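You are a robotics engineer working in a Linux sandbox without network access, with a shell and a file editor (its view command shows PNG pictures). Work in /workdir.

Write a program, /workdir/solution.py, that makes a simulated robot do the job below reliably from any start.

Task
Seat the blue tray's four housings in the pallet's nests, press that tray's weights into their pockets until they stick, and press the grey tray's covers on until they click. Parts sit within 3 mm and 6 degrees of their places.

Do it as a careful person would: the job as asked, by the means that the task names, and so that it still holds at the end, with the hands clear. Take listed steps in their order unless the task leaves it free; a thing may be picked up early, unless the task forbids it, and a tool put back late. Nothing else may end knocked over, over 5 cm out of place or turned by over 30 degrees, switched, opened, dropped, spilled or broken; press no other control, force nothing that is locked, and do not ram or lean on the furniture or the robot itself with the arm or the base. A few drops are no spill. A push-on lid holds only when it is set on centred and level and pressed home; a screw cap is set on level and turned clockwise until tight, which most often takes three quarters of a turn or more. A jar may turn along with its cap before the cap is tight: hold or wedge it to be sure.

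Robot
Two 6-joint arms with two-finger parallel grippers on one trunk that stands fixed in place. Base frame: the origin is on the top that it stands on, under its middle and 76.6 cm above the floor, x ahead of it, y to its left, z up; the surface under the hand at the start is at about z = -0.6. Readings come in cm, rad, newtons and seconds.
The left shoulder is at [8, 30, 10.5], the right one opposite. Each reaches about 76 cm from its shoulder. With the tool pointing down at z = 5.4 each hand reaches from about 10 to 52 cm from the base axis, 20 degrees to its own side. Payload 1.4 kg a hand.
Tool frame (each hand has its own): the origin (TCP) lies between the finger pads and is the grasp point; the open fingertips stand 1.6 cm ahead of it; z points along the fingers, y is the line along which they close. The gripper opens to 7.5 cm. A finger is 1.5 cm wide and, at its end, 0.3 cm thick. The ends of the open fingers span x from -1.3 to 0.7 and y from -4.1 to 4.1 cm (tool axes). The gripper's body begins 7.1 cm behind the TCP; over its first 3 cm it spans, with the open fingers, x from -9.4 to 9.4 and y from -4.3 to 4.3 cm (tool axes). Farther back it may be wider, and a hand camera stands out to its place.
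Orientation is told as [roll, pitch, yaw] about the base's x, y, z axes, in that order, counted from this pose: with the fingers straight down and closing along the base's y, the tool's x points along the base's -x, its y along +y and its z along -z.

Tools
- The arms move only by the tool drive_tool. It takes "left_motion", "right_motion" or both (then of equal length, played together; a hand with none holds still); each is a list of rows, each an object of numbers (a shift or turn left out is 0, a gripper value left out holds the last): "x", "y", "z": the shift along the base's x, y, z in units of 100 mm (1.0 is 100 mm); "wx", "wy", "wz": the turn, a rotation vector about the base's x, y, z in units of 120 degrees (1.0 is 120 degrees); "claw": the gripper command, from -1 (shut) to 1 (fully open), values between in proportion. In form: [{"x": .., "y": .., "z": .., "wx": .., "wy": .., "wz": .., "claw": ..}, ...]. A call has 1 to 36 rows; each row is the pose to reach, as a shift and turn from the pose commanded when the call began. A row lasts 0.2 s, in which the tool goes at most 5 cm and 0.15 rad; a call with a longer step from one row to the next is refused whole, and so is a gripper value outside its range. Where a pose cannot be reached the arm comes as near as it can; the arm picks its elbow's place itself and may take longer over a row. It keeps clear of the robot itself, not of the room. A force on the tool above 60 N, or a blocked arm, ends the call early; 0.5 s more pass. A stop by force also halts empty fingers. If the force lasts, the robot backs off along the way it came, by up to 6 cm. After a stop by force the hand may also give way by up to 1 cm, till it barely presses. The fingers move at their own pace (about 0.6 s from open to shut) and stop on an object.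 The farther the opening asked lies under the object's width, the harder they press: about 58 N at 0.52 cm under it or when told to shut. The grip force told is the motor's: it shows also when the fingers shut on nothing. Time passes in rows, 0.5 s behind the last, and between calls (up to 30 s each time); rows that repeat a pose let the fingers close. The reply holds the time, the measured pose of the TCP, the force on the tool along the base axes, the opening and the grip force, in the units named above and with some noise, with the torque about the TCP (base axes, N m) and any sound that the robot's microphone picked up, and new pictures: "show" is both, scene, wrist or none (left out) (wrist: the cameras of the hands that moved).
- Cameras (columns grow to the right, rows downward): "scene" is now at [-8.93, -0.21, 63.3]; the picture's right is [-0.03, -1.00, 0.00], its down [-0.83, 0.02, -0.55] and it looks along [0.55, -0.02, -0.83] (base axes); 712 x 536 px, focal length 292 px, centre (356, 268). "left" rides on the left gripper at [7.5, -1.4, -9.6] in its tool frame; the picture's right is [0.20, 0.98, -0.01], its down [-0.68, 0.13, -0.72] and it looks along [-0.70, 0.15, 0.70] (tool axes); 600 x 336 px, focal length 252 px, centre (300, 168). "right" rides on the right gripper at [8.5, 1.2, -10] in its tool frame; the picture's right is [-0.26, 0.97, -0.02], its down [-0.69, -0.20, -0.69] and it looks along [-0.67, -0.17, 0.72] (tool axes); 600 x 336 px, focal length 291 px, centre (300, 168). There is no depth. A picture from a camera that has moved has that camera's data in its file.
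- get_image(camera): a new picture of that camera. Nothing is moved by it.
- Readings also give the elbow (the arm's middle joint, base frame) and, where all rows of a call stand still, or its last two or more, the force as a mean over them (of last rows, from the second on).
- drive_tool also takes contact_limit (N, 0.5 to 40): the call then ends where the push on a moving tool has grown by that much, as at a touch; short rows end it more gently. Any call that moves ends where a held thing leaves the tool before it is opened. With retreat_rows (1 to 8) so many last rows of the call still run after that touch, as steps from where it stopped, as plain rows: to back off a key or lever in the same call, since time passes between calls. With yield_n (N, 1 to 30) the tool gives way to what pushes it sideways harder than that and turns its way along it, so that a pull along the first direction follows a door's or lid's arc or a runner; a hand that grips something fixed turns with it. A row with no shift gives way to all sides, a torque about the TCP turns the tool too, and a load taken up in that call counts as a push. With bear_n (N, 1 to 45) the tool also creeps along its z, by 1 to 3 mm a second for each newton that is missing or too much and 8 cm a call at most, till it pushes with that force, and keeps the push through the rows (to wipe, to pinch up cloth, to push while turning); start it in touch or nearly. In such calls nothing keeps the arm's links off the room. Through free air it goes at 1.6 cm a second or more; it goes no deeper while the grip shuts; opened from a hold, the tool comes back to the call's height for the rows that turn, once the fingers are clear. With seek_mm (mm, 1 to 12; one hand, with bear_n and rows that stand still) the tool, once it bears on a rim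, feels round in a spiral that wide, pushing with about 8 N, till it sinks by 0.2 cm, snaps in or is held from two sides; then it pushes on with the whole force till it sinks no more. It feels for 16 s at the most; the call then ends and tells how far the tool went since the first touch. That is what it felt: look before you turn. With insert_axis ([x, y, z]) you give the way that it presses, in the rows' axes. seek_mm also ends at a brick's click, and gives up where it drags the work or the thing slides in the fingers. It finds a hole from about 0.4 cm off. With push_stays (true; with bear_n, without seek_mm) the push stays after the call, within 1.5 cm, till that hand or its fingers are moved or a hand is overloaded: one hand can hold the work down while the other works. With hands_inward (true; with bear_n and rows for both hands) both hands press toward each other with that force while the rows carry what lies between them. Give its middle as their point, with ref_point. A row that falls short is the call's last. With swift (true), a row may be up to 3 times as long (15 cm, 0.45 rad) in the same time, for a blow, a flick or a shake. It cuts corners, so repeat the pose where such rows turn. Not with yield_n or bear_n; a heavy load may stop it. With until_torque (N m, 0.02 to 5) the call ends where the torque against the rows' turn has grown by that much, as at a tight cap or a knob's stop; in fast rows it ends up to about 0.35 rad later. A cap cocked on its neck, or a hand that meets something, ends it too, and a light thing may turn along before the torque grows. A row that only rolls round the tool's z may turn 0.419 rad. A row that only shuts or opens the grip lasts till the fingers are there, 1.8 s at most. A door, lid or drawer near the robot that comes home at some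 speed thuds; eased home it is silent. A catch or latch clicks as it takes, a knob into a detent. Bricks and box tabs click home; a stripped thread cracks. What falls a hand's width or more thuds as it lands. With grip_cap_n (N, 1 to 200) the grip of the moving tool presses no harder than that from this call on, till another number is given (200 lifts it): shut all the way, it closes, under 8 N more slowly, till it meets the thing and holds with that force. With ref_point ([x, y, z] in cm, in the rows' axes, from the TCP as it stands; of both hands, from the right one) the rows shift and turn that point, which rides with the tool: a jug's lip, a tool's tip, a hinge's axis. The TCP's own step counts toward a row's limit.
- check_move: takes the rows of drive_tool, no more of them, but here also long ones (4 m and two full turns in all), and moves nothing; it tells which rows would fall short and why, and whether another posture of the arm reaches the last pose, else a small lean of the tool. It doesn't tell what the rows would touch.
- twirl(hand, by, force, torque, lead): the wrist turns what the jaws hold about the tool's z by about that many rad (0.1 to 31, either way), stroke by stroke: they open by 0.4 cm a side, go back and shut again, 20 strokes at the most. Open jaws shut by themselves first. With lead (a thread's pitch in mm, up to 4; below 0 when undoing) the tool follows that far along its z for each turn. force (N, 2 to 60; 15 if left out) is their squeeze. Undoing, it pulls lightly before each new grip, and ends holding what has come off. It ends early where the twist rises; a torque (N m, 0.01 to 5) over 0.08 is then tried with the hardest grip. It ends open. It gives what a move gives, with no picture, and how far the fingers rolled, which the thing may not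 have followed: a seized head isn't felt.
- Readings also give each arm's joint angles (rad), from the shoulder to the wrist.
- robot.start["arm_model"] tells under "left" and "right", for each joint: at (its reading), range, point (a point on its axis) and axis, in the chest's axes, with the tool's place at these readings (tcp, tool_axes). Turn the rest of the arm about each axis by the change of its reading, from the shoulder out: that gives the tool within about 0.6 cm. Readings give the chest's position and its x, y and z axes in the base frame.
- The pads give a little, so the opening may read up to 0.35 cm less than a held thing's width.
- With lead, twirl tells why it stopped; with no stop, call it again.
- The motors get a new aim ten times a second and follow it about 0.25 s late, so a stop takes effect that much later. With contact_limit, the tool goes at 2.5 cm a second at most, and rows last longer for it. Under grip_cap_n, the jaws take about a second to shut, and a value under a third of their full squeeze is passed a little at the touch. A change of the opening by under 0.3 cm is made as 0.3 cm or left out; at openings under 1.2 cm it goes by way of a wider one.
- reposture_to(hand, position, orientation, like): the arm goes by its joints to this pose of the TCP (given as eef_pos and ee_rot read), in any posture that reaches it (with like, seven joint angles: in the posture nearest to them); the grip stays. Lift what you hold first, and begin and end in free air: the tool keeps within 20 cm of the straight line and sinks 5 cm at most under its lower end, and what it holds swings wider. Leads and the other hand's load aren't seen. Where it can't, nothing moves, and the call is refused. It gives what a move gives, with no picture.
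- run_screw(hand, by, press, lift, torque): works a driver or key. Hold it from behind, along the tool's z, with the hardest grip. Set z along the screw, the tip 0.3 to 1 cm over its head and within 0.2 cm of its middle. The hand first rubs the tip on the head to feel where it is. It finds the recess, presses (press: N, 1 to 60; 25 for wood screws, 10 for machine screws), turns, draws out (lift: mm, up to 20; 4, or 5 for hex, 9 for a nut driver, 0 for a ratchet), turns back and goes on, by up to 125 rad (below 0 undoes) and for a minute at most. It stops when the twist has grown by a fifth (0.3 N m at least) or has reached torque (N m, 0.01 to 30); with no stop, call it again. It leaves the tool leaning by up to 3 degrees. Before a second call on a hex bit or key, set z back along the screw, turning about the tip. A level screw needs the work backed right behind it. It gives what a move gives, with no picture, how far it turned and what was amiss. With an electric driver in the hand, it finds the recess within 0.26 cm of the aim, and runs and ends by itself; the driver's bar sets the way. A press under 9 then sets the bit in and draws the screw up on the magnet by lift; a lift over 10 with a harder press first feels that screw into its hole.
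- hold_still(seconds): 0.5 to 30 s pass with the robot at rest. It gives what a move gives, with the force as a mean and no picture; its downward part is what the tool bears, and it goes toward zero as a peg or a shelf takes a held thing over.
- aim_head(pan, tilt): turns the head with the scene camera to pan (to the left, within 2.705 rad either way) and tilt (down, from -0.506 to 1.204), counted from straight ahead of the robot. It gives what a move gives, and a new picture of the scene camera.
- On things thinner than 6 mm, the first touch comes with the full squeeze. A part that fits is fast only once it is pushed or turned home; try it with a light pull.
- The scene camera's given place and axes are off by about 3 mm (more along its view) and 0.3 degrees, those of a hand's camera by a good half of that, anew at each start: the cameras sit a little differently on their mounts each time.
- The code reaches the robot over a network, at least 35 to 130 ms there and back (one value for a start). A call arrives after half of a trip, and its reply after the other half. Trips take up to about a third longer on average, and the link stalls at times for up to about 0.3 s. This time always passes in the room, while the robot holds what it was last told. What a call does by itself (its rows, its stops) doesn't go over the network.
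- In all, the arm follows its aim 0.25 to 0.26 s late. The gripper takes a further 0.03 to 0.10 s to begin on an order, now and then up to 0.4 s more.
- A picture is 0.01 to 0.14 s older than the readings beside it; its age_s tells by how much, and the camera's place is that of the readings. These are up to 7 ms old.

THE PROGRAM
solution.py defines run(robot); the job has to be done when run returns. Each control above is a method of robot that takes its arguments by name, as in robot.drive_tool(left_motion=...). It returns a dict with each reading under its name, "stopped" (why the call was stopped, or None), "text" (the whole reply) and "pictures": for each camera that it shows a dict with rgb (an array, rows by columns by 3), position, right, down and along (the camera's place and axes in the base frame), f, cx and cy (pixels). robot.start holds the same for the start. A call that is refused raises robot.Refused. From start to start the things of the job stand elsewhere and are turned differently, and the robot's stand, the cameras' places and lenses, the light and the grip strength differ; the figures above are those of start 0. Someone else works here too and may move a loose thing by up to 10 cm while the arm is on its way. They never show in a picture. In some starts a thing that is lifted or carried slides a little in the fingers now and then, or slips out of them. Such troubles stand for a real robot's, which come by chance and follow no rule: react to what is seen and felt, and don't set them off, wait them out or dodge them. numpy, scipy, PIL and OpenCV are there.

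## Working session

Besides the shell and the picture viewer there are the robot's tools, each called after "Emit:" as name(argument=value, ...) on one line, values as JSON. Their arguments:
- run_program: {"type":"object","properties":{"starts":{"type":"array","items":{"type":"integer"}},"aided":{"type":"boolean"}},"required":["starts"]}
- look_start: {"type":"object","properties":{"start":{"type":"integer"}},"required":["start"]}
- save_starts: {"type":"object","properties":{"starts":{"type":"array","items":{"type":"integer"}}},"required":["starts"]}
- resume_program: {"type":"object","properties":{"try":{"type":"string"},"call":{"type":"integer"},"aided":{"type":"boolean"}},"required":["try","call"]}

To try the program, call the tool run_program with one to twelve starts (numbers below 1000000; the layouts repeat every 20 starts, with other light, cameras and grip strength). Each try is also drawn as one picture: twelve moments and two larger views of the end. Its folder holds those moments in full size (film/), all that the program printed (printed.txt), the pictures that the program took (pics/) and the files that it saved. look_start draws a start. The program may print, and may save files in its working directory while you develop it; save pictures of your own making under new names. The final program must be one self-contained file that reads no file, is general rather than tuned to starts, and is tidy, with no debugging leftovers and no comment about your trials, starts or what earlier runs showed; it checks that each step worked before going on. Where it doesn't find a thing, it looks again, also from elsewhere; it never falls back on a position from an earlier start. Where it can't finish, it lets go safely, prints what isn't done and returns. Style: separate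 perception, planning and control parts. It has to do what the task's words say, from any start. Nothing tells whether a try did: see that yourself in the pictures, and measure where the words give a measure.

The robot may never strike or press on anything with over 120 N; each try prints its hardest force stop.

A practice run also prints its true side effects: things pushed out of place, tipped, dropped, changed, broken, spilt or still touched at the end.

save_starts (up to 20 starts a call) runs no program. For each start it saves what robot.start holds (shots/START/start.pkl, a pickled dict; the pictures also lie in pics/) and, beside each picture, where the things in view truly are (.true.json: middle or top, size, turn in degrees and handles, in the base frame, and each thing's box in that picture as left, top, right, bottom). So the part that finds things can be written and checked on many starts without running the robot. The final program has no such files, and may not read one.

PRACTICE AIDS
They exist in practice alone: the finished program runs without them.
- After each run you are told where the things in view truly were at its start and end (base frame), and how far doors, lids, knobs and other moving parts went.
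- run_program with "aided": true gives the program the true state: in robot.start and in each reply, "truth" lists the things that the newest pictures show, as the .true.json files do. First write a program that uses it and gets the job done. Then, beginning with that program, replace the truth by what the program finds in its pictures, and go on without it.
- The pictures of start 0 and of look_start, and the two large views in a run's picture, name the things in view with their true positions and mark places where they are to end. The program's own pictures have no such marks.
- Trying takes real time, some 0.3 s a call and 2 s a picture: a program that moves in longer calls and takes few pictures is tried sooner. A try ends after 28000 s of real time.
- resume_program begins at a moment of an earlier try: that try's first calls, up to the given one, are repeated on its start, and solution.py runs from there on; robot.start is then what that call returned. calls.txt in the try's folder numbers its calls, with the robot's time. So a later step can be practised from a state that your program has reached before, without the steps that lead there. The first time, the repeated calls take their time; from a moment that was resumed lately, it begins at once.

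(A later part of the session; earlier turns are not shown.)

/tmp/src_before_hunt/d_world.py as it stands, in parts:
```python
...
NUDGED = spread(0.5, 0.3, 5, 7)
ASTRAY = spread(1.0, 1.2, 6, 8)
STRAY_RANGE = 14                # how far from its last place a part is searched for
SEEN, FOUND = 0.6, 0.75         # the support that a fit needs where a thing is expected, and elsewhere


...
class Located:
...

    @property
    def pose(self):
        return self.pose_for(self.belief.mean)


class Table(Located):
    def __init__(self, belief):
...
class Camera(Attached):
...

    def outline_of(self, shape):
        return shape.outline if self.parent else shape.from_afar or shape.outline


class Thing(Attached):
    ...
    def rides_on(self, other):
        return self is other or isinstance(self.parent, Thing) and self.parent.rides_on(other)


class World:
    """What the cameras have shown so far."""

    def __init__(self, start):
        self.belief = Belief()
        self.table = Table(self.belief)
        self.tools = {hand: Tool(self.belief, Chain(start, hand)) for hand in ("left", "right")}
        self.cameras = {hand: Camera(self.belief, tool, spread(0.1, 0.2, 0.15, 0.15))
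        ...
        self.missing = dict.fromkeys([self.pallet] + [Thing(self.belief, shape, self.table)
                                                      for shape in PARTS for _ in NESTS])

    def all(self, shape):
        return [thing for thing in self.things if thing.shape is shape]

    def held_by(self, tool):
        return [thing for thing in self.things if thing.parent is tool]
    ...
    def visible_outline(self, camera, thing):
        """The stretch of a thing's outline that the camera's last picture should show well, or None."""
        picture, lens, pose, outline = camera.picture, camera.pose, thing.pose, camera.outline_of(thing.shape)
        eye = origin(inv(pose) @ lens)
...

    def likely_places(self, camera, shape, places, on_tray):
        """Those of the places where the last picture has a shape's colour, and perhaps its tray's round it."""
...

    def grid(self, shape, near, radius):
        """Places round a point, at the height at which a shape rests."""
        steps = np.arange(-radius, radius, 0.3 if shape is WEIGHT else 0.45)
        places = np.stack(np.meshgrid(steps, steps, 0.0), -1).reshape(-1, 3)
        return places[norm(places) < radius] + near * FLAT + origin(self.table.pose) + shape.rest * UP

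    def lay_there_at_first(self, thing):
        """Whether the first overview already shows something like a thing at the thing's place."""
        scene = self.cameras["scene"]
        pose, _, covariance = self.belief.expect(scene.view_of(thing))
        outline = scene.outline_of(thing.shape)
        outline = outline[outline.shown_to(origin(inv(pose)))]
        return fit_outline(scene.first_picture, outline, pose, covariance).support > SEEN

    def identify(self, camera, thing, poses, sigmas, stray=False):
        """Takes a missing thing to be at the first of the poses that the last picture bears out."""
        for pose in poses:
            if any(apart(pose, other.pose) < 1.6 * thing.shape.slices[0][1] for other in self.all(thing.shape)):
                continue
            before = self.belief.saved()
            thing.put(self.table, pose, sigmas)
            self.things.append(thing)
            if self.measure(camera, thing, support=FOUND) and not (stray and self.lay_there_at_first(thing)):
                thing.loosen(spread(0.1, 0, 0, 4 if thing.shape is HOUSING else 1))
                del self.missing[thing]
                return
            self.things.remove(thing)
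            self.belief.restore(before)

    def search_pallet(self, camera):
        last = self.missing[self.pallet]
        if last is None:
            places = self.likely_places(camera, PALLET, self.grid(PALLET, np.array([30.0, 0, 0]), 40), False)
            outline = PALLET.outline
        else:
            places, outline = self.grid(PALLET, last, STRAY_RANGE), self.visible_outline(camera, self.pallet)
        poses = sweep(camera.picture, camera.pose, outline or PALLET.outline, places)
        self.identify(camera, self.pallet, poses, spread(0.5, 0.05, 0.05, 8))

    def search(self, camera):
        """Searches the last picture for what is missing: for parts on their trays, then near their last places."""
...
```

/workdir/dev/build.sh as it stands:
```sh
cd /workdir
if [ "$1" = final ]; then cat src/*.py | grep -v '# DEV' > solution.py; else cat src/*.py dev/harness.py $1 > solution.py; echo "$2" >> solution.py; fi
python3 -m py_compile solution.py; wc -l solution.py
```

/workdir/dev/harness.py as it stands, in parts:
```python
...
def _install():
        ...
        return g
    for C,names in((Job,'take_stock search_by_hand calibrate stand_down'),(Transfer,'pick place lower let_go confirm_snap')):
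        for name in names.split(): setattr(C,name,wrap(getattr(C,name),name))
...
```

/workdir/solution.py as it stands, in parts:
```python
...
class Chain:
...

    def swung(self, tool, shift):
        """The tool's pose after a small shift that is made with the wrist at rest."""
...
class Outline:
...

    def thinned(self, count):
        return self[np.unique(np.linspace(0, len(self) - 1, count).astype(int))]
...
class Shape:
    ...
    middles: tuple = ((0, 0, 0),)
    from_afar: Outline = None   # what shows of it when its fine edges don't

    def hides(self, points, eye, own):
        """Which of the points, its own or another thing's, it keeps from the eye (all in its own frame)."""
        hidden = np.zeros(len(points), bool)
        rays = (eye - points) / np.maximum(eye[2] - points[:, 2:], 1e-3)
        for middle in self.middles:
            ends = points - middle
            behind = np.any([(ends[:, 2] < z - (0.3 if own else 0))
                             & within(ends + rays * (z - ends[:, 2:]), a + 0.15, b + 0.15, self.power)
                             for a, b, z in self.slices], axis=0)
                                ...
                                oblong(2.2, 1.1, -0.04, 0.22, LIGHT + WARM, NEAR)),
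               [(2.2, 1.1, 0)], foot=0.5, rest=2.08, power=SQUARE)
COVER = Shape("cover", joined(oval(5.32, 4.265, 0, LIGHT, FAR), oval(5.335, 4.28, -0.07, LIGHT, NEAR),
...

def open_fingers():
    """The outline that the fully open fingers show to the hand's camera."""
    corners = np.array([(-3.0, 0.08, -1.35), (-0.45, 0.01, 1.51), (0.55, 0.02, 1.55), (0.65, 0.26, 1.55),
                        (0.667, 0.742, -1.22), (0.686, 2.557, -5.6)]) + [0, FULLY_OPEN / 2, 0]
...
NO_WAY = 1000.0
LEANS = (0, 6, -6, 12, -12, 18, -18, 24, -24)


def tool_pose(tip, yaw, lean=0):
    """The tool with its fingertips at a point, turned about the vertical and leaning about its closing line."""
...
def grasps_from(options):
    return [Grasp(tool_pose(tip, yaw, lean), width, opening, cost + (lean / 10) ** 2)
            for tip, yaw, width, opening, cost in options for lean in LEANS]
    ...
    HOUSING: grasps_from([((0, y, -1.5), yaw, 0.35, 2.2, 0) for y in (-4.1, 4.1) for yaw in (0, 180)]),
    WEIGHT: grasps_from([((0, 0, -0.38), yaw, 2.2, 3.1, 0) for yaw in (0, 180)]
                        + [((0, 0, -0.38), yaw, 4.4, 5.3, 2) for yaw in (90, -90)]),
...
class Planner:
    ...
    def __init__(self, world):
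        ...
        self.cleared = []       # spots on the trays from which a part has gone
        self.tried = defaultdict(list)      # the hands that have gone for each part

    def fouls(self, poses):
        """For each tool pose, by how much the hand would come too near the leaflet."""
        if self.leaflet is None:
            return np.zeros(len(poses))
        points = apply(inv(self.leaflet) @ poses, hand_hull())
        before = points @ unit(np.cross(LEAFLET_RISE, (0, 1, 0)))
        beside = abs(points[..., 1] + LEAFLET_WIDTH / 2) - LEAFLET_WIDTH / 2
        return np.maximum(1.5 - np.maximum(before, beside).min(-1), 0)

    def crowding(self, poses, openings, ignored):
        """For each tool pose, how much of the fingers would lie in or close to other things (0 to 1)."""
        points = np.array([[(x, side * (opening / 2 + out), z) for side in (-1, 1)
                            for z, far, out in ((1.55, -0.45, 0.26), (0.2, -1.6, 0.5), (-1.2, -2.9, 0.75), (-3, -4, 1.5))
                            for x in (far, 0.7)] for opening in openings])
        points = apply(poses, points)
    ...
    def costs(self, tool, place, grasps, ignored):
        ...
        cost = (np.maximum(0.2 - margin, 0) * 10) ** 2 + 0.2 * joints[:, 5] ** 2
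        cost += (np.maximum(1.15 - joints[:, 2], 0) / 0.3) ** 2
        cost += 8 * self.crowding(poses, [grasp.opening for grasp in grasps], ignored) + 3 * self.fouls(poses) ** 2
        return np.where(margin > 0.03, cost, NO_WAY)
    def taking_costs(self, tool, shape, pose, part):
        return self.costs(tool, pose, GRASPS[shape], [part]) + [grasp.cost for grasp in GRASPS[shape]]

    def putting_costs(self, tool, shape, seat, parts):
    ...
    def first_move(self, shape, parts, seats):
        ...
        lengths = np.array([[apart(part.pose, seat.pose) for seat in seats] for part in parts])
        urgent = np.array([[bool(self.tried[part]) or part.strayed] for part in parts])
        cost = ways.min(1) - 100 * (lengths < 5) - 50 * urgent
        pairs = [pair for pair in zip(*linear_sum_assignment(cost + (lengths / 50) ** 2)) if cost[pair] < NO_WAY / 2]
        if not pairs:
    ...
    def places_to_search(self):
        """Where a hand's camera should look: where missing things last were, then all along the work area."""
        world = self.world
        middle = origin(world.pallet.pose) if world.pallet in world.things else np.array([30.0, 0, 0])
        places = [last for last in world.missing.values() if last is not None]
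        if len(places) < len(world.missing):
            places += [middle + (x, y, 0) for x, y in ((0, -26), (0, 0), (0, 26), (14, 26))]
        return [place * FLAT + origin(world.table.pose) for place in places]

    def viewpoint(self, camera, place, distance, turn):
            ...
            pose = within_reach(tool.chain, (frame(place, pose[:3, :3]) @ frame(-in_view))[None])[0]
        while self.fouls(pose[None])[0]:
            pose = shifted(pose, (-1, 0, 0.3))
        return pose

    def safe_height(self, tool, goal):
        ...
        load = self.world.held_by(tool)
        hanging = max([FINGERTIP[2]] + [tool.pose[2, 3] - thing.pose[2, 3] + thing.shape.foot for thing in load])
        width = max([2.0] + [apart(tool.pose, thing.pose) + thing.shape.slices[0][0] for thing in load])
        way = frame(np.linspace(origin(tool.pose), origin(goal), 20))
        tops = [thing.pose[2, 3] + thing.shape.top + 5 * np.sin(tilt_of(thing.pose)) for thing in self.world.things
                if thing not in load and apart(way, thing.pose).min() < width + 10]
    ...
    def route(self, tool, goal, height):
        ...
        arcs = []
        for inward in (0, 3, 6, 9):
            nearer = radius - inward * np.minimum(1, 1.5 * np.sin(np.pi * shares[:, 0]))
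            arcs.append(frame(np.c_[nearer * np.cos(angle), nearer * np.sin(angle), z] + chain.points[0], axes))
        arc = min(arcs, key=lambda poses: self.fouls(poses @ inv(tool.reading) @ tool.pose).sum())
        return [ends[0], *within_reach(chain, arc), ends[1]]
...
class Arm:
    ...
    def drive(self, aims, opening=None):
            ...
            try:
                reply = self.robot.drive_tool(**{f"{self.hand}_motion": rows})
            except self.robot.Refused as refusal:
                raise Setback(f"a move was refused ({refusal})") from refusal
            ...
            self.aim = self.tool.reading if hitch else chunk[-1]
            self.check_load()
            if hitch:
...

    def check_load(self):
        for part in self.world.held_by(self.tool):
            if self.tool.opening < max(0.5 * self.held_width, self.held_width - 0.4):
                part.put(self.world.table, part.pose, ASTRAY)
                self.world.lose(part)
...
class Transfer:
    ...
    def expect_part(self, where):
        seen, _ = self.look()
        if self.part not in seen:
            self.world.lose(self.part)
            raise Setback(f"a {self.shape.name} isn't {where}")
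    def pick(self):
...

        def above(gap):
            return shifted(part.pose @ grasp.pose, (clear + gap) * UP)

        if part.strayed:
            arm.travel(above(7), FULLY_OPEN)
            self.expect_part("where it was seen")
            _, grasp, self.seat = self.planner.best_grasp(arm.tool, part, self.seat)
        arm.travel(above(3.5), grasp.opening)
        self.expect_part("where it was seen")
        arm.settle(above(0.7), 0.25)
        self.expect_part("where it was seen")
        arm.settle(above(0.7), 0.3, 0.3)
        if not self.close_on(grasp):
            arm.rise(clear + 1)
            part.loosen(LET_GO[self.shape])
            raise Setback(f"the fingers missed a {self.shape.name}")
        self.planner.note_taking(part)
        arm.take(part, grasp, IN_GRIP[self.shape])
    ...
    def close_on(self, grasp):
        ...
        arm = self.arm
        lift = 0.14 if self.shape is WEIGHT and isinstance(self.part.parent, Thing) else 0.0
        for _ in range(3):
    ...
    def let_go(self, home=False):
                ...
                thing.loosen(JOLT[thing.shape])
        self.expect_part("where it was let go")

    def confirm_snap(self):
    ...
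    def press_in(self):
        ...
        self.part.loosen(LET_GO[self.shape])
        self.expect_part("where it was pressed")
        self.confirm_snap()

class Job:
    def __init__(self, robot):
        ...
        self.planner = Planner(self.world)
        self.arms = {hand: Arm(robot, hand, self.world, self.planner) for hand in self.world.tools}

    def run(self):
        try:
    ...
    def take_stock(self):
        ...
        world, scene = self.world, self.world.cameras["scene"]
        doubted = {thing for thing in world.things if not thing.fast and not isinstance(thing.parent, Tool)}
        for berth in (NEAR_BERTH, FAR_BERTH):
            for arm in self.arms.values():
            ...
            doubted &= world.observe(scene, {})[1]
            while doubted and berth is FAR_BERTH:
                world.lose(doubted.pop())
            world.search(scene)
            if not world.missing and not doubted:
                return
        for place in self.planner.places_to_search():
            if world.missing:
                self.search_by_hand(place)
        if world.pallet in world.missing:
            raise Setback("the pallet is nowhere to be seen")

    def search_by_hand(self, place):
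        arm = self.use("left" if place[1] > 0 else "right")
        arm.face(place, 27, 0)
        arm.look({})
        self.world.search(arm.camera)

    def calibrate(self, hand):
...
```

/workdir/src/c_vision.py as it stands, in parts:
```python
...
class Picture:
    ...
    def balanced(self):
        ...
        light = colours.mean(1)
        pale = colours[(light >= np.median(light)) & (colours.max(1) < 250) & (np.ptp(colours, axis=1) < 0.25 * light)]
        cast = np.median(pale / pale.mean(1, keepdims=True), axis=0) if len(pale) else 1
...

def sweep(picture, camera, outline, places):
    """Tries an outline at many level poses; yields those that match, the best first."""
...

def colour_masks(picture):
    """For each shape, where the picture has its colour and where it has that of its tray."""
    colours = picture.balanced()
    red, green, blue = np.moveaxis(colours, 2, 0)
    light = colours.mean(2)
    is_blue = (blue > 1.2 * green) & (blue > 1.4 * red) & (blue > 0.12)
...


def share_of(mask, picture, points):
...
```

```bash
cd /workdir && export OMP_NUM_THREADS=1; python3 - <<'E'
exec(open('dev/ed.py').read())
ed('b','''    def thinned(self, count):''','''    def stretched(self, factors):
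        return Outline(self.points * factors, unit(self.tangents * factors), self.cues, self.sides)

    def thinned(self, count):''',
'''    from_afar: Outline = None   # what shows of it when its fine edges don't
''','''    from_afar: Outline = None   # what shows of it when its fine edges don't
    astray: Outline = None      # and what shows of it on a ground of any colour

    @property
    def face(self):
        """Points on it that have its colour."""
        a, b, _ = self.slices[0]
        inner = 0.6 if self.power == SQUARE else 0.85
        return joined(*map(oval(inner * a, inner * b, 0, count=12).moved, self.middles)).points
''','''               [(2.2, 1.1, 0)], foot=0.5, rest=2.08, power=SQUARE)''','''               [(2.2, 1.1, 0)], foot=0.5, rest=2.08, power=SQUARE,
               astray=oblong(1, 1, -0.03, 0.125, LIGHT + DARK + WARM).stretched((2.2, 1.1, 1)))''')
s=open('src/c_vision.py').read()
s=s[:s.index('def sweep(')]+'''def colour_masks(picture):
    """For each shape, where the picture has its colour and where it has that of its tray."""
    colours = picture.balanced()
    red, green, blue = np.moveaxis(colours, 2, 0)
    light, chroma = colours.mean(2), np.ptp(colours, axis=2)
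    is_blue = (blue > 1.2 * green) & (blue > 1.4 * red) & (blue > 0.12)
    is_grey = chroma < 0.22 * light
    is_beige = (red > 1.05 * blue) & (red > 0.9 * green) & (light > 0.45)
    return {PALLET: (is_beige, None), HOUSING: ((light < 0.3) & (chroma < 0.07), is_blue),
            WEIGHT: ((light > 0.25) & (chroma < 0.35 * light), is_blue),
            COVER: (is_grey & (light > 0.6), is_grey & (light > 0.15))}


class Clues:
    """What one picture, taken from a known pose, tells about where a thing of some shape may be."""

    def __init__(self, picture, lens, shape, outline):
        self.picture, self.view, self.shape, self.outline = picture, inv(lens), shape, outline
        self.own_colour, self.tray_colour = colour_masks(picture)[shape]

    def share(self, mask, poses, points):
        """For each pose, the share of its points in view that fall on a mask."""
        pixels = self.picture.pixels(apply(self.view @ poses, points))
        shown = self.picture.shows(pixels)
        return (self.picture.at(mask, pixels) & shown).sum(-1) / np.maximum(shown.sum(-1), 0.6 * len(points))

    def coloured(self, places):
        return places[self.share(self.own_colour, frame(places), self.shape.face) > 0.55]

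    def on_tray(self, places):
        a, b, _ = self.shape.slices[0]
        surround = oval(a + 1.2, b + 1.2, -0.6 * self.shape.foot, count=24).points
        return places[self.share(self.tray_colour, frame(places), surround) > (0.2 if self.shape is HOUSING else 0.5)]

    def mismatch(self, poses, detail, tolerance, unseen):
        """For each pose, how far so many points of the outline lie from edges: 1 is beyond the tolerance."""
        picture, outline, local = self.picture, self.outline.thinned(detail), self.view @ poses
        points = apply(local, outline.points)
        pixels = picture.pixels(points)
        normals = (picture.pixels(apply(local, outline.points + 0.1 * outline.tangents)) - pixels)[..., ::-1] * [-1, 1]
        reach = np.maximum(2, tolerance * picture.focal / points[..., 2])
        misses = np.minimum(picture.edge_gaps(pixels, normals, outline.cues) / reach, 1)
        eyes = origin(inv(local))[:, None]
        misses[~picture.shows(pixels) | (unit(eyes)[..., 2] < 0.3)] = unseen
        return np.average(misses, axis=1, weights=outline.shown_to(eyes))

    def sweep(self, places):
        """Tries many level poses at the places; yields those that match, the best first."""
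        yaws = np.arange(-90, 90, 9) * DEG
        costs = np.array([self.mismatch(level(places, yaw), 110, 0.65, 0.8) for yaw in yaws])
        for _ in range(12):
            if costs.min(initial=1) > 0.7:
                return
            turn, best = np.unravel_index(costs.argmin(), costs.shape)
            yield level(places[best], yaws[turn])
            costs[:, norm(places - places[best]) < 2] = 1


def hunt(all_clues, ground, taken):
    """The pose near a point on the table, level or not, that best suits several pictures, and its mismatch."""
    shape, chance, count = all_clues[0].shape, np.random.default_rng(0), 100_000
    length, width, _ = shape.slices[0]

    def rate(poses, detail, tolerance):
        edges = np.mean([clues.mismatch(poses, detail, tolerance, 0.65) for clues in all_clues], axis=0)
        colours = np.array([clues.share(clues.own_colour, poses, shape.face) for clues in all_clues])
        return (edges + 0.4 * np.maximum(0.8 - colours, 0).mean(0) + 0.15 * tilt_of(poses) ** 2
                + sum(apart(poses, other) < width for other in taken))

    places = apply(level(ground, chance.uniform(-np.pi, np.pi, count)),
                   np.c_[12 * chance.random(count) ** 0.7, np.zeros(count), shape.foot + 5 * chance.random(count)][:, None])
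    poses = frame(places[:, 0], rot(chance.normal(size=(count, 3)) * FLAT * 16 * DEG))
    poses = poses @ level((0, 0, 0), chance.uniform(-np.pi / 2, np.pi / 2, count))
    costs = np.concatenate([rate(some, 32, 1.0) for some in np.split(poses, 50)])
    stride = 0.3 * np.array([1, 1, 1, 2.5 / length, 2.5 / length, 1.5 / length])
    for kept, tolerance in np.geomspace((600, 1.0), (25, 0.25), 24):
        steps = chance.normal(size=(12 * int(kept), 6)) * stride * tolerance
        steps[::12] = 0
        poses = np.repeat(poses[np.argsort(costs)[:int(kept)]], 12, 0) @ twist(steps)
        costs = rate(poses, 72, tolerance)
        best = np.arange(0, len(poses), 12) + costs.reshape(-1, 12).argmin(1)
        poses, costs = poses[best], costs[best]
    return poses[costs.argmin()], costs.min()


'''
open('src/c_vision.py','w').write(s)

s=open('src/d_world.py').read()
s=s[:s.index('    def likely_places(')]+'''    def grid(self, shape, near, radius):
        """Places round a point, at the height at which a shape rests."""
        steps = np.arange(-radius, radius, 0.3 if shape is WEIGHT else 0.45)
        places = np.stack(np.meshgrid(steps, steps, 0.0), -1).reshape(-1, 3)
        return places[norm(places) < radius] + self.ground(near) + shape.rest * UP

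    def identify(self, camera, thing, poses, sigmas):
        """Takes a missing thing to be at the first of the poses that the last picture bears out."""
        for pose in poses:
            if any(apart(pose, other.pose) < 1.6 * thing.shape.slices[0][1] for other in self.all(thing.shape)):
                continue
            before = self.belief.saved()
            thing.put(self.table, pose, sigmas)
            self.things.append(thing)
            if self.measure(camera, thing, support=FOUND):
                thing.loosen(spread(0.1, 0, 0, 4 if thing.shape is HOUSING else 1))
                self.first_poses.append(thing.pose)
                del self.missing[thing]
                return
            self.things.remove(thing)
            self.belief.restore(before)

    def search_pallet(self, camera):
        clues, last = Clues(camera.picture, camera.pose, PALLET, PALLET.outline), self.missing[self.pallet]
        if last is None:
            places = clues.coloured(self.grid(PALLET, WORK_AREA, 40))
        else:
            places, clues.outline = self.grid(PALLET, last, 13), self.visible_outline(camera, self.pallet) or clues.outline
        self.identify(camera, self.pallet, clues.sweep(places), spread(0.5, 0.05, 0.05, 8))

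    def search(self, camera):
        """Searches the last picture for the pallet, and on the trays for the parts that haven't been seen yet."""
        if self.pallet in self.missing:
            self.search_pallet(camera)
        for shape in PARTS:
            unseen = [part for part in self.missing if part.shape is shape and not part.strayed]
            if unseen and self.pallet in self.things:
                clues = Clues(camera.picture, camera.pose, shape, unseen[0].outline_for(camera))
                places = self.grid(shape, origin(self.pallet.pose), 38 if shape is COVER else 47)
                poses = clues.sweep(clues.on_tray(clues.coloured(places)))
                for part in unseen:
                    self.identify(camera, part, poses, spread(0.5, 0.05, 0.7, 8))

    def is_foreign(self, part, pose):
        """Whether what looks like the part at a pose is one that lay there, off the trays, from the beginning."""
        scene = self.cameras["scene"]
        before, now = (Clues(picture, scene.pose, part.shape, part.outline_for(scene)).mismatch(pose[None], 72, 0.6, 1)[0]
                       for picture in (scene.first_picture, scene.picture))
        print("Setback foreign?", before, now)  # DEV
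        return before < min(now + 0.1, 0.4) and apart(np.array(self.first_poses), pose).min() > 3

    def track(self, part, views, near):
        """Searches views (camera, picture, its pose) for a part gone astray near a place. Returns its likeliest place."""
        part.put(self.table, frame(near), TRACKED)
        clues = [Clues(picture, lens, part.shape, part.outline_for(camera)) for camera, picture, lens in views]
        taken = [other.pose for other in self.all(part.shape) if not other.fast or other.shape is not WEIGHT]
        for _ in range(3):
            pose, mismatch = hunt(clues, self.ground(near), taken)
            print("Setback hunt", origin(pose), yaw_of(pose) / DEG, tilt_of(pose) / DEG, mismatch)  # DEV
            if mismatch > RECOGNISED[part.shape]:
                break
            if not self.is_foreign(part, pose):
                part.put(self.table, pose, TRACKED)
                self.things.append(part)
                del self.missing[part]
                break
            taken.append(pose)
        return self.ground(origin(pose))


'''
open('src/d_world.py','w').write(s)
ed('d','''ASTRAY = spread(1.0, 1.2, 6, 8)
STRAY_RANGE = 14                # how far from its last place a part is searched for
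SEEN, FOUND = 0.6, 0.75         # the support that a fit needs where a thing is expected, and elsewhere
''','''TRACKED = spread(0.25, 0.25, 5, 4)
SEEN, FOUND = 0.6, 0.75         # the support that a fit needs where a thing is expected, and elsewhere
RECOGNISED = {HOUSING: 0.55, WEIGHT: 0.42, COVER: 0.52}     # the mismatch that a part gone astray may have
WORK_AREA = np.array([30.0, 0, 0])      # the middle of what both arms reach
''','''
    def outline_of(self, shape):
        return shape.outline if self.parent else shape.from_afar or shape.outline
''','','''        return self is other or isinstance(self.parent, Thing) and self.parent.rides_on(other)
''','''        return self is other or isinstance(self.parent, Thing) and self.parent.rides_on(other)

    @property
    def astray(self):
        return self.strayed and isinstance(self.parent, Table)

    def outline_for(self, camera):
        shape = self.shape
        return self.astray and shape.astray or not camera.parent and shape.from_afar or shape.outline
''','camera.outline_of(thing.shape)','thing.outline_for(camera)',
'''                                                      for shape in PARTS for _ in NESTS])
''','''                                                      for shape in PARTS for _ in NESTS])
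        self.first_poses = []

    def ground(self, place):
        return place * FLAT + origin(self.table.pose)
''',
"if not other.fast or other.shape is not WEIGHT]","]","self.all(part.shape) ]","self.all(part.shape)]")
ed('c',"sum(apart(poses, other) < width for other in taken)","sum(norm(origin(poses - other)) < 0.9 * width for other in taken)")

ed('e','cost + (lean / 10) ** 2)','cost + 0.3 * (lean / 10) ** 2)',
'''grasps_from([((0, 0, -0.38), yaw, 2.2, 3.1, 0) for yaw in (0, 180)]''','''grasps_from([((x, 0, -0.38), yaw, 2.2, 3.1, 2.5 * abs(x)) for x in (0, -1.1, 1.1) for yaw in (0, 180)]''',
'''        self.tried = defaultdict(list)      # the hands that have gone for each part

    def fouls(self, poses):
        """For each tool pose, by how much the hand would come too near the leaflet."""
        if self.leaflet is None:
            return np.zeros(len(poses))
''','''        self.tried = defaultdict(list)      # the hands that have gone for each part
        self.failed = defaultdict(list)     # the tool poses at which the fingers have missed it

    def fouls(self, poses, margin=1.5):
        """For each tool pose, by how much the hand would come too near a shoulder or the leaflet."""
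        excess = np.zeros(len(poses))
        for tool in self.world.tools.values():
            shoulders = tool.chain.shoulder_toward(origin(poses))
            for point, clearance in SHOULDER_CLEARANCES:
                excess += np.maximum(clearance - norm(origin(poses @ frame(point)) - shoulders), 0)
        if self.leaflet is None:
            return excess
''','return np.maximum(1.5 - np.maximum(before, beside).min(-1), 0)','return excess + np.maximum(margin - np.maximum(before, beside).min(-1), 0)',
'''LEANS = (0, 6, -6, 12, -12, 18, -18, 24, -24)
''','''LEANS = (0, 6, -6, 12, -12, 18, -18, 24, -24)
# How far the gripper's body and its camera (points in the tool frame) have to stay from a shoulder.
SHOULDER_CLEARANCES = (((0, 0, -8), 13.0), ((8.5, 0, -10), 11.0))
''','''how much of the fingers would lie''','''how much of the gripper would lie''',
'''                            for x in (far, 0.7)] for opening in openings])''','''                            for x in (far, 0.7)] + UNDERSIDE for opening in openings])''',
'''        cost += (np.maximum(1.15 - joints[:, 2], 0) / 0.3) ** 2
''','''        cost += (np.maximum(1.15 - joints[:, 2], 0) / 0.3) ** 2 + 0.35 * (tilt_of(poses) / (10 * DEG)) ** 2
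''','''        return self.costs(tool, pose, GRASPS[shape], [part]) + [grasp.cost for grasp in GRASPS[shape]]
''','''        grasps = GRASPS[shape]
        cost = self.costs(tool, pose, grasps, [part]) + [grasp.cost for grasp in grasps]
        for failed in self.failed[part]:
            change = untwist(inv(failed) @ pose @ np.array([grasp.pose for grasp in grasps]))
            cost += 4 * np.exp(-norm(change / np.repeat([1.0, 0.7], 3)) ** 2)
        return cost
''','''        urgent = np.array([[bool(self.tried[part]) or part.strayed] for part in parts])
        cost = ways.min(1) - 100 * (lengths < 5) - 50 * urgent
''','''        urgency = [[50 + 10 * part.pose[2, 3] if self.tried[part] or part.strayed else 0] for part in parts]
        cost = ways.min(1) - 100 * (lengths < 5) - urgency
''','''        """Where a hand's camera should look: where missing things last were, then all along the work area."""
        world = self.world
        middle = origin(world.pallet.pose) if world.pallet in world.things else np.array([30.0, 0, 0])
        places = [last for last in world.missing.values() if last is not None]
        if len(places) < len(world.missing):
            places += [middle + (x, y, 0) for x, y in ((0, -26), (0, 0), (0, 26), (14, 26))]
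        return [place * FLAT + origin(world.table.pose) for place in places]
''','''        """Where a hand's camera should look for what the overview doesn't show: all along the work area."""
        world = self.world
        middle = origin(world.pallet.pose) if world.pallet in world.things else WORK_AREA
        return [world.ground(middle + (x, y, 0)) for x, y in ((0, 0), (0, -26), (0, 26), (14, 26))]
''','''        while self.fouls(pose[None])[0]:
            pose = shifted(pose, (-1, 0, 0.3))
        return pose
''','''        shifts = np.array([(x, 0, 0.3 * abs(x)) for x in range(-12, 13)])
        poses = shifted(pose, shifts)
        cost = 10 * self.fouls(poses) + norm(shifts) + NO_WAY * (tool.joints_for(poses)[1] < -0.1)
        return poses[cost.argmin()]
''','''        hanging = max([FINGERTIP[2]] + [tool.pose[2, 3] - thing.pose[2, 3] + thing.shape.foot for thing in load])
''','''        hanging = max([FINGERTIP[2]] + [tool.pose[2, 3] - thing.pose[2, 3] + thing.shape.foot + thing.slant
                                        for thing in load])
''','''thing.shape.top + 5 * np.sin(tilt_of(thing.pose)) for''','''thing.shape.top + thing.slant for''',
'''        for inward in (0, 3, 6, 9):
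''','''        for inward in np.linspace(0, min(9, 0.35 * apart(*tops)), 4):
''','''self.fouls(poses @ inv(tool.reading) @ tool.pose).sum())''','''norm(self.fouls(poses @ inv(tool.reading) @ tool.pose, margin=6)))''')
ed('d','''    def outline_for(self''','''    @property
    def slant(self):
        """How far its edge may lie over or under its middle."""
        return self.shape.slices[0][0] * np.sin(tilt_of(self.pose))

    def outline_for(self''')
ed('a','''    def swung(self''','''    def shoulder_toward(self, places):
        """Where the shoulder joint is when the arm points to each place."""
        base, shoulder = self.points[:2]
        return base * FLAT + shoulder * UP + norm((shoulder - base) * FLAT) * unit((places - base) * FLAT)

    def swung(self''')
ed('b','''

def open_fingers():''','''# The corners of the gripper's rail and body that come down first when it leans.
UNDERSIDE = [*itertools.product((-9.4, -7, 7, 9.4), (-2.5, 2.5), [-6.5]), *itertools.product((-4.3, 4.3), (-6, 6), [-5])]


def open_fingers():''')

ed('f','''            try:
                reply = self.robot.drive_tool(''','''            came_from = self.tool.reading
            try:
                reply = self.robot.drive_tool(''','self.check_load()','self.check_load(origin(came_from - self.tool.reading))',
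'''    def check_load(self):
''','''    def check_load(self, way_back):
        """A part that has left the fingers lies a little way back, as the arm takes a moment to stop."""
''','part.put(self.world.table, part.pose, ASTRAY)','part.put(self.world.table, shifted(part.pose, way_back / max(1, norm(way_back) / 4.5)), NUDGED)',
'''        seen, _ = self.look()
        if self.part not in seen:
            self.world.lose''','''        """Looks for the part. A weight gone astray may show from few sides only, so the fingers have to tell."""
        seen, _ = self.look()
        if self.part not in seen and not (self.part.astray and self.shape is WEIGHT):
            self.world.lose''','''
        def above(gap):
            return shifted(part.pose @ grasp.pose, (clear + gap) * UP)

        if part.strayed:
            arm.travel(above(7), FULLY_OPEN)
            self.expect_part("where it was seen")
            _, grasp, self.seat = self.planner.best_grasp(arm.tool, part, self.seat)
        arm.travel(above(3.5), grasp.opening)
        self.expect_part("where it was seen")
        arm.settle(above(0.7), 0.25)
        self.expect_part("where it was seen")
        arm.settle(above(0.7), 0.3, 0.3)
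        if not self.close_on(grasp):
            arm.rise(clear + 1)
            part.loosen(LET_GO[self.shape])
''','''        approach = frame((clear + 0.7) * UP) @ grasp.pose
        arm.travel(shifted(part.pose @ approach, 2.8 * UP), grasp.opening)
        self.expect_part("where it was seen")
        arm.settle(part.pose @ approach, 0.25)
        self.expect_part("where it was seen")
        arm.settle(part.pose @ approach, 0.3, 0.3)
        if not self.close_on(grasp):
            self.planner.failed[part].append(part.pose @ grasp.pose)
            arm.rise(clear + 1)
            self.world.lose(part)
''',"lift = 0.14 if self.shape is WEIGHT and isinstance(self.part.parent, Thing) else 0.0",
"""in_pocket = self.shape is WEIGHT and any(apart(self.part.pose, each.pose) < 1.5 for each in self.world.all(HOUSING))
        lift = 0.14 if in_pocket else 0.0""",
'''        self.expect_part("where it was let go")
''','''        if home:
            self.look()
        else:
            self.expect_part("where it was let go")
''','''        self.expect_part("where it was pressed")
''','''        self.look()
''','''        doubted = {thing for thing in world.things if not thing.fast and not isinstance(thing.parent, Tool)}
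''','''        closed = [cover.parent for cover in world.all(COVER)]
        doubted = {thing for thing in world.things if not isinstance(thing.parent, Tool)
                   and (not thing.fast or thing.shape is HOUSING and thing not in closed)}
''','''            while doubted and berth is FAR_BERTH:
                world.lose(doubted.pop())
            world.search(scene)
            if not world.missing and not doubted:
                return
        for place in self.planner.places_to_search():
            if world.missing:
                self.search_by_hand(place)
''','''            for thing in doubted:
                if berth is FAR_BERTH and thing.parent not in doubted:
                    world.lose(thing)
            world.search(scene)
            for part in [thing for thing in world.missing if thing.strayed and thing.shape in PARTS]:
                self.track_down(part)
            if not world.missing and not doubted:
                return
        for place in self.planner.places_to_search():
            if world.pallet in world.missing or not all(part.strayed for part in world.missing):
                for camera in self.views_of(place, (0,)):
                    world.search(camera)
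''','''    def search_by_hand(self, place):
        arm = self.use("left" if place[1] > 0 else "right")
        arm.face(place, 27, 0)
        arm.look({})
        self.world.search(arm.camera)
''','''    def views_of(self, place, turns):
        """Yields the nearer hand's camera each time that it has looked at a place from another side."""
        arm = self.use("left" if place[1] > 0 else "right")
        for turn in turns:
            try:
                arm.face(place, 26, turn)
            except Setback as trouble:
                print(f"Setback: {trouble}.")
            arm.look({})
            yield arm.camera

    def track_down(self, part):
        """Looks for a part round its last place, then wherever something most like it shows, then farther out."""
        world, scene = self.world, self.world.cameras["scene"]
        last, searched = world.ground(world.missing[part]), self.searched[part]
        places = [last] + [last + rot(bearing * DEG * UP) @ (-8, 0, 0) for bearing in (0, 110, -110)]
        while places and len(searched) < 6:
            place = places.pop(0)
            if all(norm(place - other) > 3 for other in searched):
                searched.append(place)
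                cameras = itertools.chain(self.views_of(place, (0, 65, -65)), [scene])
                places.insert(0, world.track(part, [(each, each.picture, each.pose) for each in cameras], place))
                if part not in world.missing:
                    searched.clear()
                    return
''','''for hand in self.world.tools}
''','''for hand in self.world.tools}
        self.searched = defaultdict(list)       # where each missing part has been looked for in vain
''')
ed('dev/harness.py','search_by_hand','track_down')
E
sh dev/build.sh; cat > dev/first.py <<'E'
# first search on the parked overview pictures of all logged runs
import sys,os,pickle,glob,time
exec(open('/workdir/solution.py').read())
C='/workdir/dev/firsts.pkl'; F=pickle.load(open(C,'rb')) if os.path.exists(C) else {}
for d in sorted(glob.glob('/workdir/runs/*/log.pkl')):
    s=int(d.split('start')[1].split('/')[0])
    if s in F or int(d.split('/')[-2][:3])<11: continue
    L=pickle.load(open(d,'rb')); x=[r[-1] for r in L[1:6] if isinstance(r[-1],dict) and 'scene' in (r[-1].get('pictures') or {})]
    if x: F[s]=({k:v for k,v in L[0][-1].items() if k!='pictures'},x[0])
for s in range(20):
    st=pickle.load(open(f'/workdir/shots/{s}/start.pkl','rb')); F.setdefault(s+.5,({k:v for k,v in st.items() if k!='pictures'},dict(pictures=dict(scene=st['pictures']['scene']))))
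pickle.dump(F,open(C,'wb'))
for s,(st,r) in sorted(F.items()):
    t0=time.time(); W=World(st); c=W.cameras['scene']; c.take(r['pictures']['scene']); W.search(c); _S.truth=r.get('truth')
    e=[norm((x[0]-x[1])*FLAT) for x in map(_true,W.things) if x]
    print(s,''.join(t.shape.name[0] for t in W.missing) or '-',f'{max(e or [0]):.1f} {time.time()-t0:.0f}s',end=' | ',flush=True)
E
python3 dev/first.py; echo; cat /tmp/src_before_hunt/*.py dev/harness.py > solution.py; python3 dev/first.py; sh dev/build.sh
```

```text
1795 solution.py
0 - 1.1 6s | 0.5 - 0.0 6s | 1.5 - 0.0 5s | 2 - 0.4 6s | 2.5 - 0.0 6s | 3 c 0.5 7s | 3.5 ccc 0.0 6s | 4 - 0.7 7s | 4.5 c 0.0 7s | 5.5 - 0.0 6s | 6 - 1.1 6s | 6.5 - 0.0 5s | 7 - 0.7 7s | 7.5 w 0.0 6s | 8 - 1.0 6s | 8.5 hww 0.0 5s | 9 - 0.5 6s | 9.5 h 0.0 4s | 10 - 0.6 5s | 10.5 c 0.0 5s | 11 c 0.8 6s | 11.5 cc 0.0 6s | 12 - 0.8 6s | 12.5 - 0.0 5s | 13 - 0.7 8s | 13.5 hw 0.0 7s | 14 - 0.7 5s | 14.5 h 0.0 4s | 15 - 0.8 6s | 15.5 h 0.0 6s | 16 hw 0.5 6s | 16.5 hw 0.0 5s | 17 - 1.3 7s | 17.5 - 0.0 6s | 18.5 - 0.0 5s | 19.5 c 0.0 6s | 
0 - 1.2 4s | 0.5 - 0.0 4s | 1.5 - 0.0 4s | 2 - 0.5 4s | 2.5 - 0.0 4s | 3 c 0.4 5s | 3.5 cccc 0.0 4s | 4 - 0.7 5s | 4.5 c 0.0 5s | 5.5 - 0.0 4s | 6 - 1.0 4s | 6.5 - 0.0 4s | 7 - 0.7 4s | 7.5 w 0.0 4s | 8 - 1.0 4s | 8.5 hw 0.0 4s | 9 - 0.5 4s | 9.5 h 0.0 3s | 10 - 0.8 4s | 10.5 c 0.0 4s | 11 c 0.7 5s | 11.5 cc 0.0 4s | 12 - 0.9 4s | 12.5 - 0.0 4s | 13 - 0.7 5s | 13.5 hww 0.0 5s | 14 - 0.7 4s | 14.5 hw 0.0 3s | 15 - 0.8 5s | 15.5 h 0.0 4s | 16 w 0.5 4s | 16.5 hw 0.0 4s | 17 - 1.3 5s | 17.5 - 0.0 4s | 18.5 - 0.0 4s | 19.5 c 0.0 4s | 1795 solution.py
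```

```bash
cd /workdir && export OMP_NUM_THREADS=1; grep -n "take_stock\|search_by\|earlier" runs/017_start16/out.txt | cut -c1-400 | head; python3 - <<'E'
import pickle
exec(open('/workdir/solution.py').read())
F=pickle.load(open('dev/firsts.pkl','rb')); st,r=F[16]
W=World(st); c=W.cameras['scene']; c.take(r['pictures']['scene']); W.search(c); print(_S.fits)
im=np.asarray(r['pictures']['scene']['rgb'],np.uint8); M=colour_masks(c.picture); m=np.dstack([M[WEIGHT][0],M[HOUSING][0],M[HOUSING][1]]).astype(np.uint8)*255
cv2.imwrite('v/a.png',cv2.resize(np.hstack([im[130:340,100:480],m[130:340,100:480]]),None,fx=2,fy=2)[...,::-1])
E
```

```text
1:> take_stock
2:  #1 t3 take_stock.park.travel l13 [19.19 52.74 14.53] e [ 0.18  0.18 -0.02] F [2 3 1] o 7.5
3:  #2 t6 take_stock.park.travel r13 [ 18.91 -52.67  14.56] e [-0.1  -0.11  0.01] F [ 2 -3  1] o 7.5
5:  #4 t13 take_stock.park.travel l9 [ 9.03 67.1  14.6 ] e [-0.19  0.19  0.05] F [-1 -4 -2] o 7.5
6:  #5 t16 take_stock.park.travel r9 [  9.24 -67.    14.95] e [ 0.02 -0.09  0.4 ] F [-1  3 -2] o 7.5
7:   earlier fits P0:631/0.97/10 H2:76/0.96/0 H3:79/0.78/0 H4:75/0.96/1 H5:79/0.78/2 W6:60/1.00/0 W7:60/0.83/0 W8:60/0.87/0 C10:128/0.92/1 C11:128/0.94/1 C12:128/0.95/1 C13:128/0.98/1
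9:> search_by_hand [ 32.22 -20.95  -1.61]
10:  #7 t21 search_by_hand.face.travel r20 [ 29.85 -19.98  12.89] e [-0.09  0.15 -0.42] F [3 1 1] o 7.5
11:   earlier fits W9:43/0.65/1
14:> search_by_hand [32.22  5.05 -1.61]
['P0:631/0.97/10', 'H2:76/0.96/0', 'H3:79/0.80/0', 'H4:75/0.95/1', 'H5:79/0.75/2', 'H5:79/0.71/0', 'H5:80/0.62/0', 'H5:70/0.51/0', 'W6:60/1.00/0', 'W7:60/0.83/1', 'W8:60/0.87/0', 'C10:128/0.95/1', 'C11:128/0.98/0', 'C12:128/0.94/1', 'C13:128/0.92/1']
```

View /workdir/v/a.png

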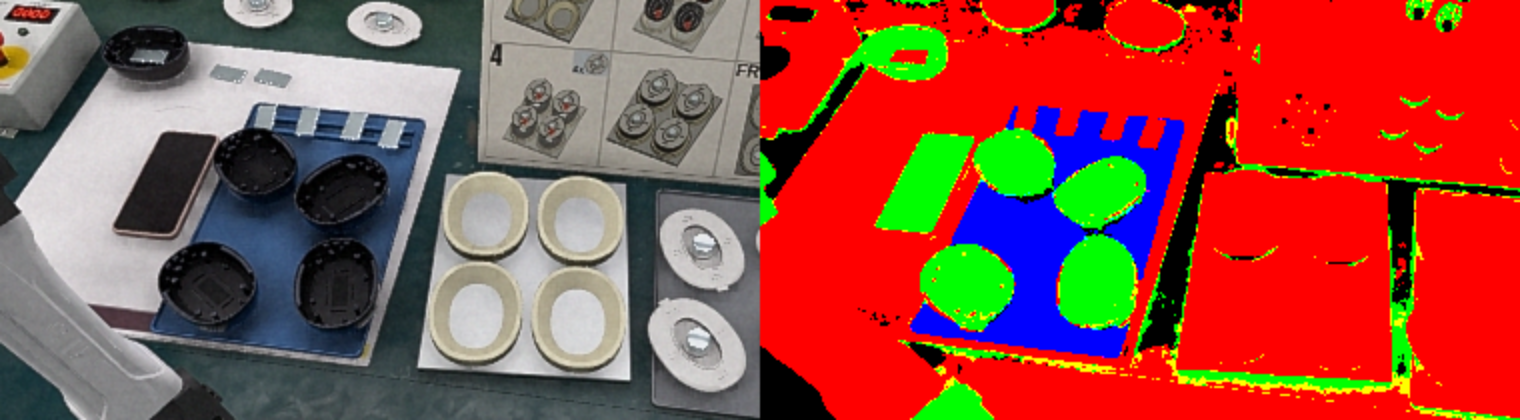

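```bash
cd /workdir && export OMP_NUM_THREADS=1; python3 - <<'E'
exec(open('dev/ed.py').read())
ed('c','(0.2 if self.shape is HOUSING else 0.5)','(0.5 if self.shape is COVER else 0.2)','light >= np.median(light)','light >= np.percentile(light, 75)')
ed('d','SEEN, FOUND = 0.6, 0.75 ','SEEN, FOUND = 0.6, 0.68 ','else 0.35','else 0.3')
E
sh dev/build.sh; python3 dev/first.py; cat > dev/inject.py <<'E'

# ---- lets parts go on purpose during some carries
def _inject():
    drive=Arm.drive; st=dict(rng=None,done=set())
    def slippery(arm,aims,opening=None):
        held=arm.world.held_by(arm.tool)
        if held and any(f.name=='bring' for f in _tb.extract_stack()) and held[0] not in st['done']:
            st['rng']=rng=st['rng'] or np.random.default_rng(int(abs(origin(arm.world.pallet.pose)[0])*1000)); st['done'].add(held[0])
            if rng.random()<DROP[held[0].shape.name]:
                k=int(rng.uniform(.2,.85)*len(aims)); aims=(list(aims)+[aims[-1]]*2)[:k+2]; came=arm.tool.reading
                moves=np.c_[(origin(np.array(aims))-origin(arm.aim))/10,rotvec(np.array(aims)@inv(arm.aim))/(120*DEG)]
                rows=[dict(zip(("x","y","z","wx","wy","wz"),m.tolist()),claw=-1. if i<k else float((arm.tool.opening+1.5)/3.75-1)) for i,m in enumerate(moves)]
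                arm.read(arm.robot.drive_tool(**{arm.hand+'_motion':rows})); arm.aim=aims[-1]; arm.parked=None; _w('INJECTED',_nm(held[0]))
                arm.held_width=20; arm.check_load(origin(came-arm.tool.reading))
        return drive(arm,aims,opening)
    Arm.drive=slippery
_inject(); MOST_MOVES=70
E
sh dev/build.sh; python3 dev/fake.py 11;  python3 dev/fake.py 0; cat dev/sum.py; sh dev/build.sh dev/inject.py "DROP=dict(housing=.3,weight=.5,cover=.3)"
```

```text
1795 solution.py
0 - 5.8 7s | 0.5 - 0.0 7s | 1.5 - 0.0 6s | 2 - 0.4 7s | 2.5 h 0.0 6s | 3 c 0.5 7s | 3.5 ccc 0.0 7s | 4 - 30.7 8s | 4.5 c 0.0 8s | 5.5 - 0.0 6s | 6 - 8.8 7s | 6.5 - 0.0 6s | 7 - 7.5 7s | 7.5 - 0.0 6s | 8 - 5.4 5s | 8.5 h 0.0 5s | 9 - 8.0 6s | 9.5 h 0.0 5s | 10 - 33.0 5s | 10.5 - 0.0 5s | 11 - 0.8 7s | 11.5 c 0.0 7s | 12 - 0.8 7s | 12.5 - 0.0 6s | 13 - 6.1 8s | 13.5 h 0.0 8s | 14 - 0.7 5s | 14.5 h 0.0 5s | 15 - 0.8 7s | 15.5 h 0.0 6s | 16 - 7.3 6s | 16.5 h 0.0 6s | 17 - 1.3 7s | 17.5 - 0.0 7s | 18.5 - 0.0 5s | 19.5 c 0.0 7s | 1795 solution.py
All housings are seated, with their weights stuck and their covers clicked on.
real 45 cpu 45
time 419.2500000000003 calls 321 0
All housings are seated, with their weights stuck and their covers clicked on.
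real 32 cpu 32
time 341.55000000000035 calls 287 0
import sys,re
for d in sys.argv[1:]:
    txt=open(d+'/out.txt').read(); print('==',d,*re.findall(r'fing:\d+/(\S+)',txt))
    for blk in txt.split('> transfer ')[1:]:
        h=blk.split()[:2]; ns=re.findall(r'#(\d+)',blk); g=lambda k:(re.findall(r'< '+k+r' offset \[(.*?)\]',blk) or [''])[-1].split()
        f=lambda v:'%5.2f %5.2f %3.1f %3.1f'%tuple(map(float,v)) if v else ' '*19
        print(h[0][0],f'{h[1]:3}',f'#{ns[0]}+{int(ns[-1])-int(ns[0])}' if ns else '',*[f'|{k[:3]}{f(g(k))}' for k in('lower','let_go') if g(k) and (k=='let_go' or h[1][0]!='H')],'L%d'%blk.count('> lower') if blk.count('> lower')>1 else '','snap'*('heard: snap' in blk),*[x[:32] for x in re.findall(r'PRINT Setback: (?:the |a )?(.*)',blk)][:2],*re.findall(r'heard: (?!snap)(.*)',blk),*re.findall(r'(leant).*to (\d+)',blk)[:1],'STOP'*len(re.findall('stopped',blk,re.I)))
1812 solution.py
```

```bash
cd /workdir && export OMP_NUM_THREADS=1; sh dev/build.sh; cat > dev/margins.py <<'E'
import pickle
exec(open('/workdir/solution.py').read())
F=pickle.load(open('/workdir/dev/firsts.pkl','rb'))
for s,(st,r) in sorted(F.items()):
    if s%1: continue
    W=World(st); c=W.cameras['scene']; c.take(r['pictures']['scene']); W.search_pallet(c); o=[]
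    for sh in PARTS:
        T=np.array([x['centre'] for x in r['truth'] if x['name']==_NM[sh.name]])
        cl=Clues(c.picture,c.pose,sh,sh.from_afar or sh.outline); pl=W.grid(sh,origin(W.pallet.pose),38 if sh is COVER else 47); a,b,_=sh.slices[0]; good=[];bad=[]
        for p in cl.sweep(cl.on_tray(cl.coloured(pl))):
            f=fit_outline(c.picture,cl.outline[cl.outline.shown_to(origin(inv(p)@c.pose))],inv(c.pose)@p,np.diag(spread(.5,.05,.7,8)**2))
            v=np.array([cl.mismatch(p[None],110,.65,.8)[0],f.support,cl.share(cl.tray_colour,p[None],oval(a+1.2,b+1.2,-.6*sh.foot,count=24).points)[0]])
            d=norm((T-origin(p))*FLAT).min()
            if d<1.5: good.append(v)
            elif d>1.6*b: bad.append(np.r_[v,(origin(p)-origin(W.pallet.pose))[:2].round()])
        good=np.array(good); o+=[sh.name[0],len(good),np.array([good[:,0].max(),good[:,1].min(),good[:,2].min()]),*bad[:1]]
    print(s,*o)
E
python3 dev/margins.py
```

```text
1795 solution.py
0 h 6 [0.59 0.64 0.33] w 4 [0.41 0.95 0.54] [ 0.36  0.78  0.33 15.   14.  ] c 4 [0.24 0.86 0.71] [ 0.6   0.35  0.83 -8.    6.  ]
2 h 4 [0.31 0.84 0.46] w 4 [0.24 0.98 0.58] [ 0.36  0.7   0.54 -7.   22.  ] c 4 [0.21 0.93 0.83] [ 0.58  0.55  0.83 22.    5.  ]
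3 h 4 [0.25 0.84 0.42] [ 0.57  0.55  0.12 11.   42.  ] w 4 [0.23 0.97 0.58] [ 0.35  0.67  0.33 17.   14.  ] c 3 [0.35 0.77 0.83] [ 0.58  0.48  0.71 21.    5.  ]
4 h 4 [0.28 0.9  0.54] w 4 [0.33 0.83 0.54] [  0.3    0.95   0.33 -13.    17.  ] c 4 [0.23 0.85 0.79] [ 0.61  0.41  1.   -6.   -3.  ]
6 h 4 [0.25 0.93 0.42] w 4 [0.34 0.83 0.5 ] [ 0.33  0.72  0.33 13.   14.  ] c 4 [0.26 0.86 0.79] [ 0.6   0.28  0.71 -8.    7.  ]
7 h 4 [0.36 0.82 0.46] w 4 [0.34 0.83 0.5 ] [ 0.33  0.78  0.33 10.   12.  ] c 4 [0.22 0.87 0.83] [  0.6    0.61   0.83  18.   -15.  ]
8 h 5 [0.48 0.94 0.25] w 4 [0.32 0.83 0.46] [ 0.32  0.85  0.29 15.   13.  ] c 4 [0.2  0.91 0.79] [ 0.58  0.5   1.   21.    6.  ]
9 h 4 [0.4  0.82 0.38] w 4 [0.33 0.92 0.79] [ 0.33  0.75  0.29  8.   15.  ] c 4 [0.24 0.88 0.71] [ 0.6   0.33  0.83 -9.    4.  ]
10 h 4 [0.33 0.84 0.67] [ 0.62  0.4   0.21 11.   40.  ] w 4 [0.31 0.83 0.54] [ 0.33  0.75  0.33 15.   13.  ] c 4 [0.3  0.89 0.67] [ 0.57  0.59  0.75 21.    5.  ]
11 h 5 [0.52 0.61 0.42] w 4 [0.19 1.   0.79] [ 0.33  0.7   0.33 20.   11.  ] c 4 [0.38 0.74 0.83] [ 0.59  0.5   0.67 21.    3.  ]
12 h 5 [0.42 0.82 0.46] w 4 [0.32 0.83 0.46] [ 0.35  0.87  0.21  1.   38.  ] c 4 [0.21 0.88 0.75] [ 0.58  0.57  0.75 21.    8.  ]
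13 h 4 [0.27 0.94 0.38] w 4 [0.32 0.88 0.42] [ 0.33  0.75  0.29 14.   14.  ] c 4 [0.27 0.93 0.83] [  0.61   0.66   0.88  18.   -12.  ]
14 h 4 [0.3  0.89 0.42] w 4 [0.29 0.95 0.67] [ 0.33  0.8   0.33  4.   15.  ] c 4 [0.22 0.89 0.75] [ 0.59  0.41  0.83  7.   -4.  ]
15 h 4 [0.26 0.84 0.62] w 4 [0.25 1.   0.71] [  0.33   0.77   0.29 -15.    15.  ] c 4 [0.24 0.89 0.79] [ 0.57  0.43  0.88 20.   -8.  ]
16 h 4 [0.28 0.76 0.5 ] w 4 [0.36 0.82 0.25] [ 0.32  0.77  0.33 14.   14.  ] c 4 [0.19 0.92 0.83] [ 0.59  0.34  0.75 -7.   -7.  ]
17 h 5 [0.54 0.6  0.38] w 3 [0.28 0.98 0.5 ] [  0.3    0.9    0.29 -13.    14.  ] c 5 [0.61 0.88 0.75] [ 0.59  0.51  1.   20.    6.  ]
```

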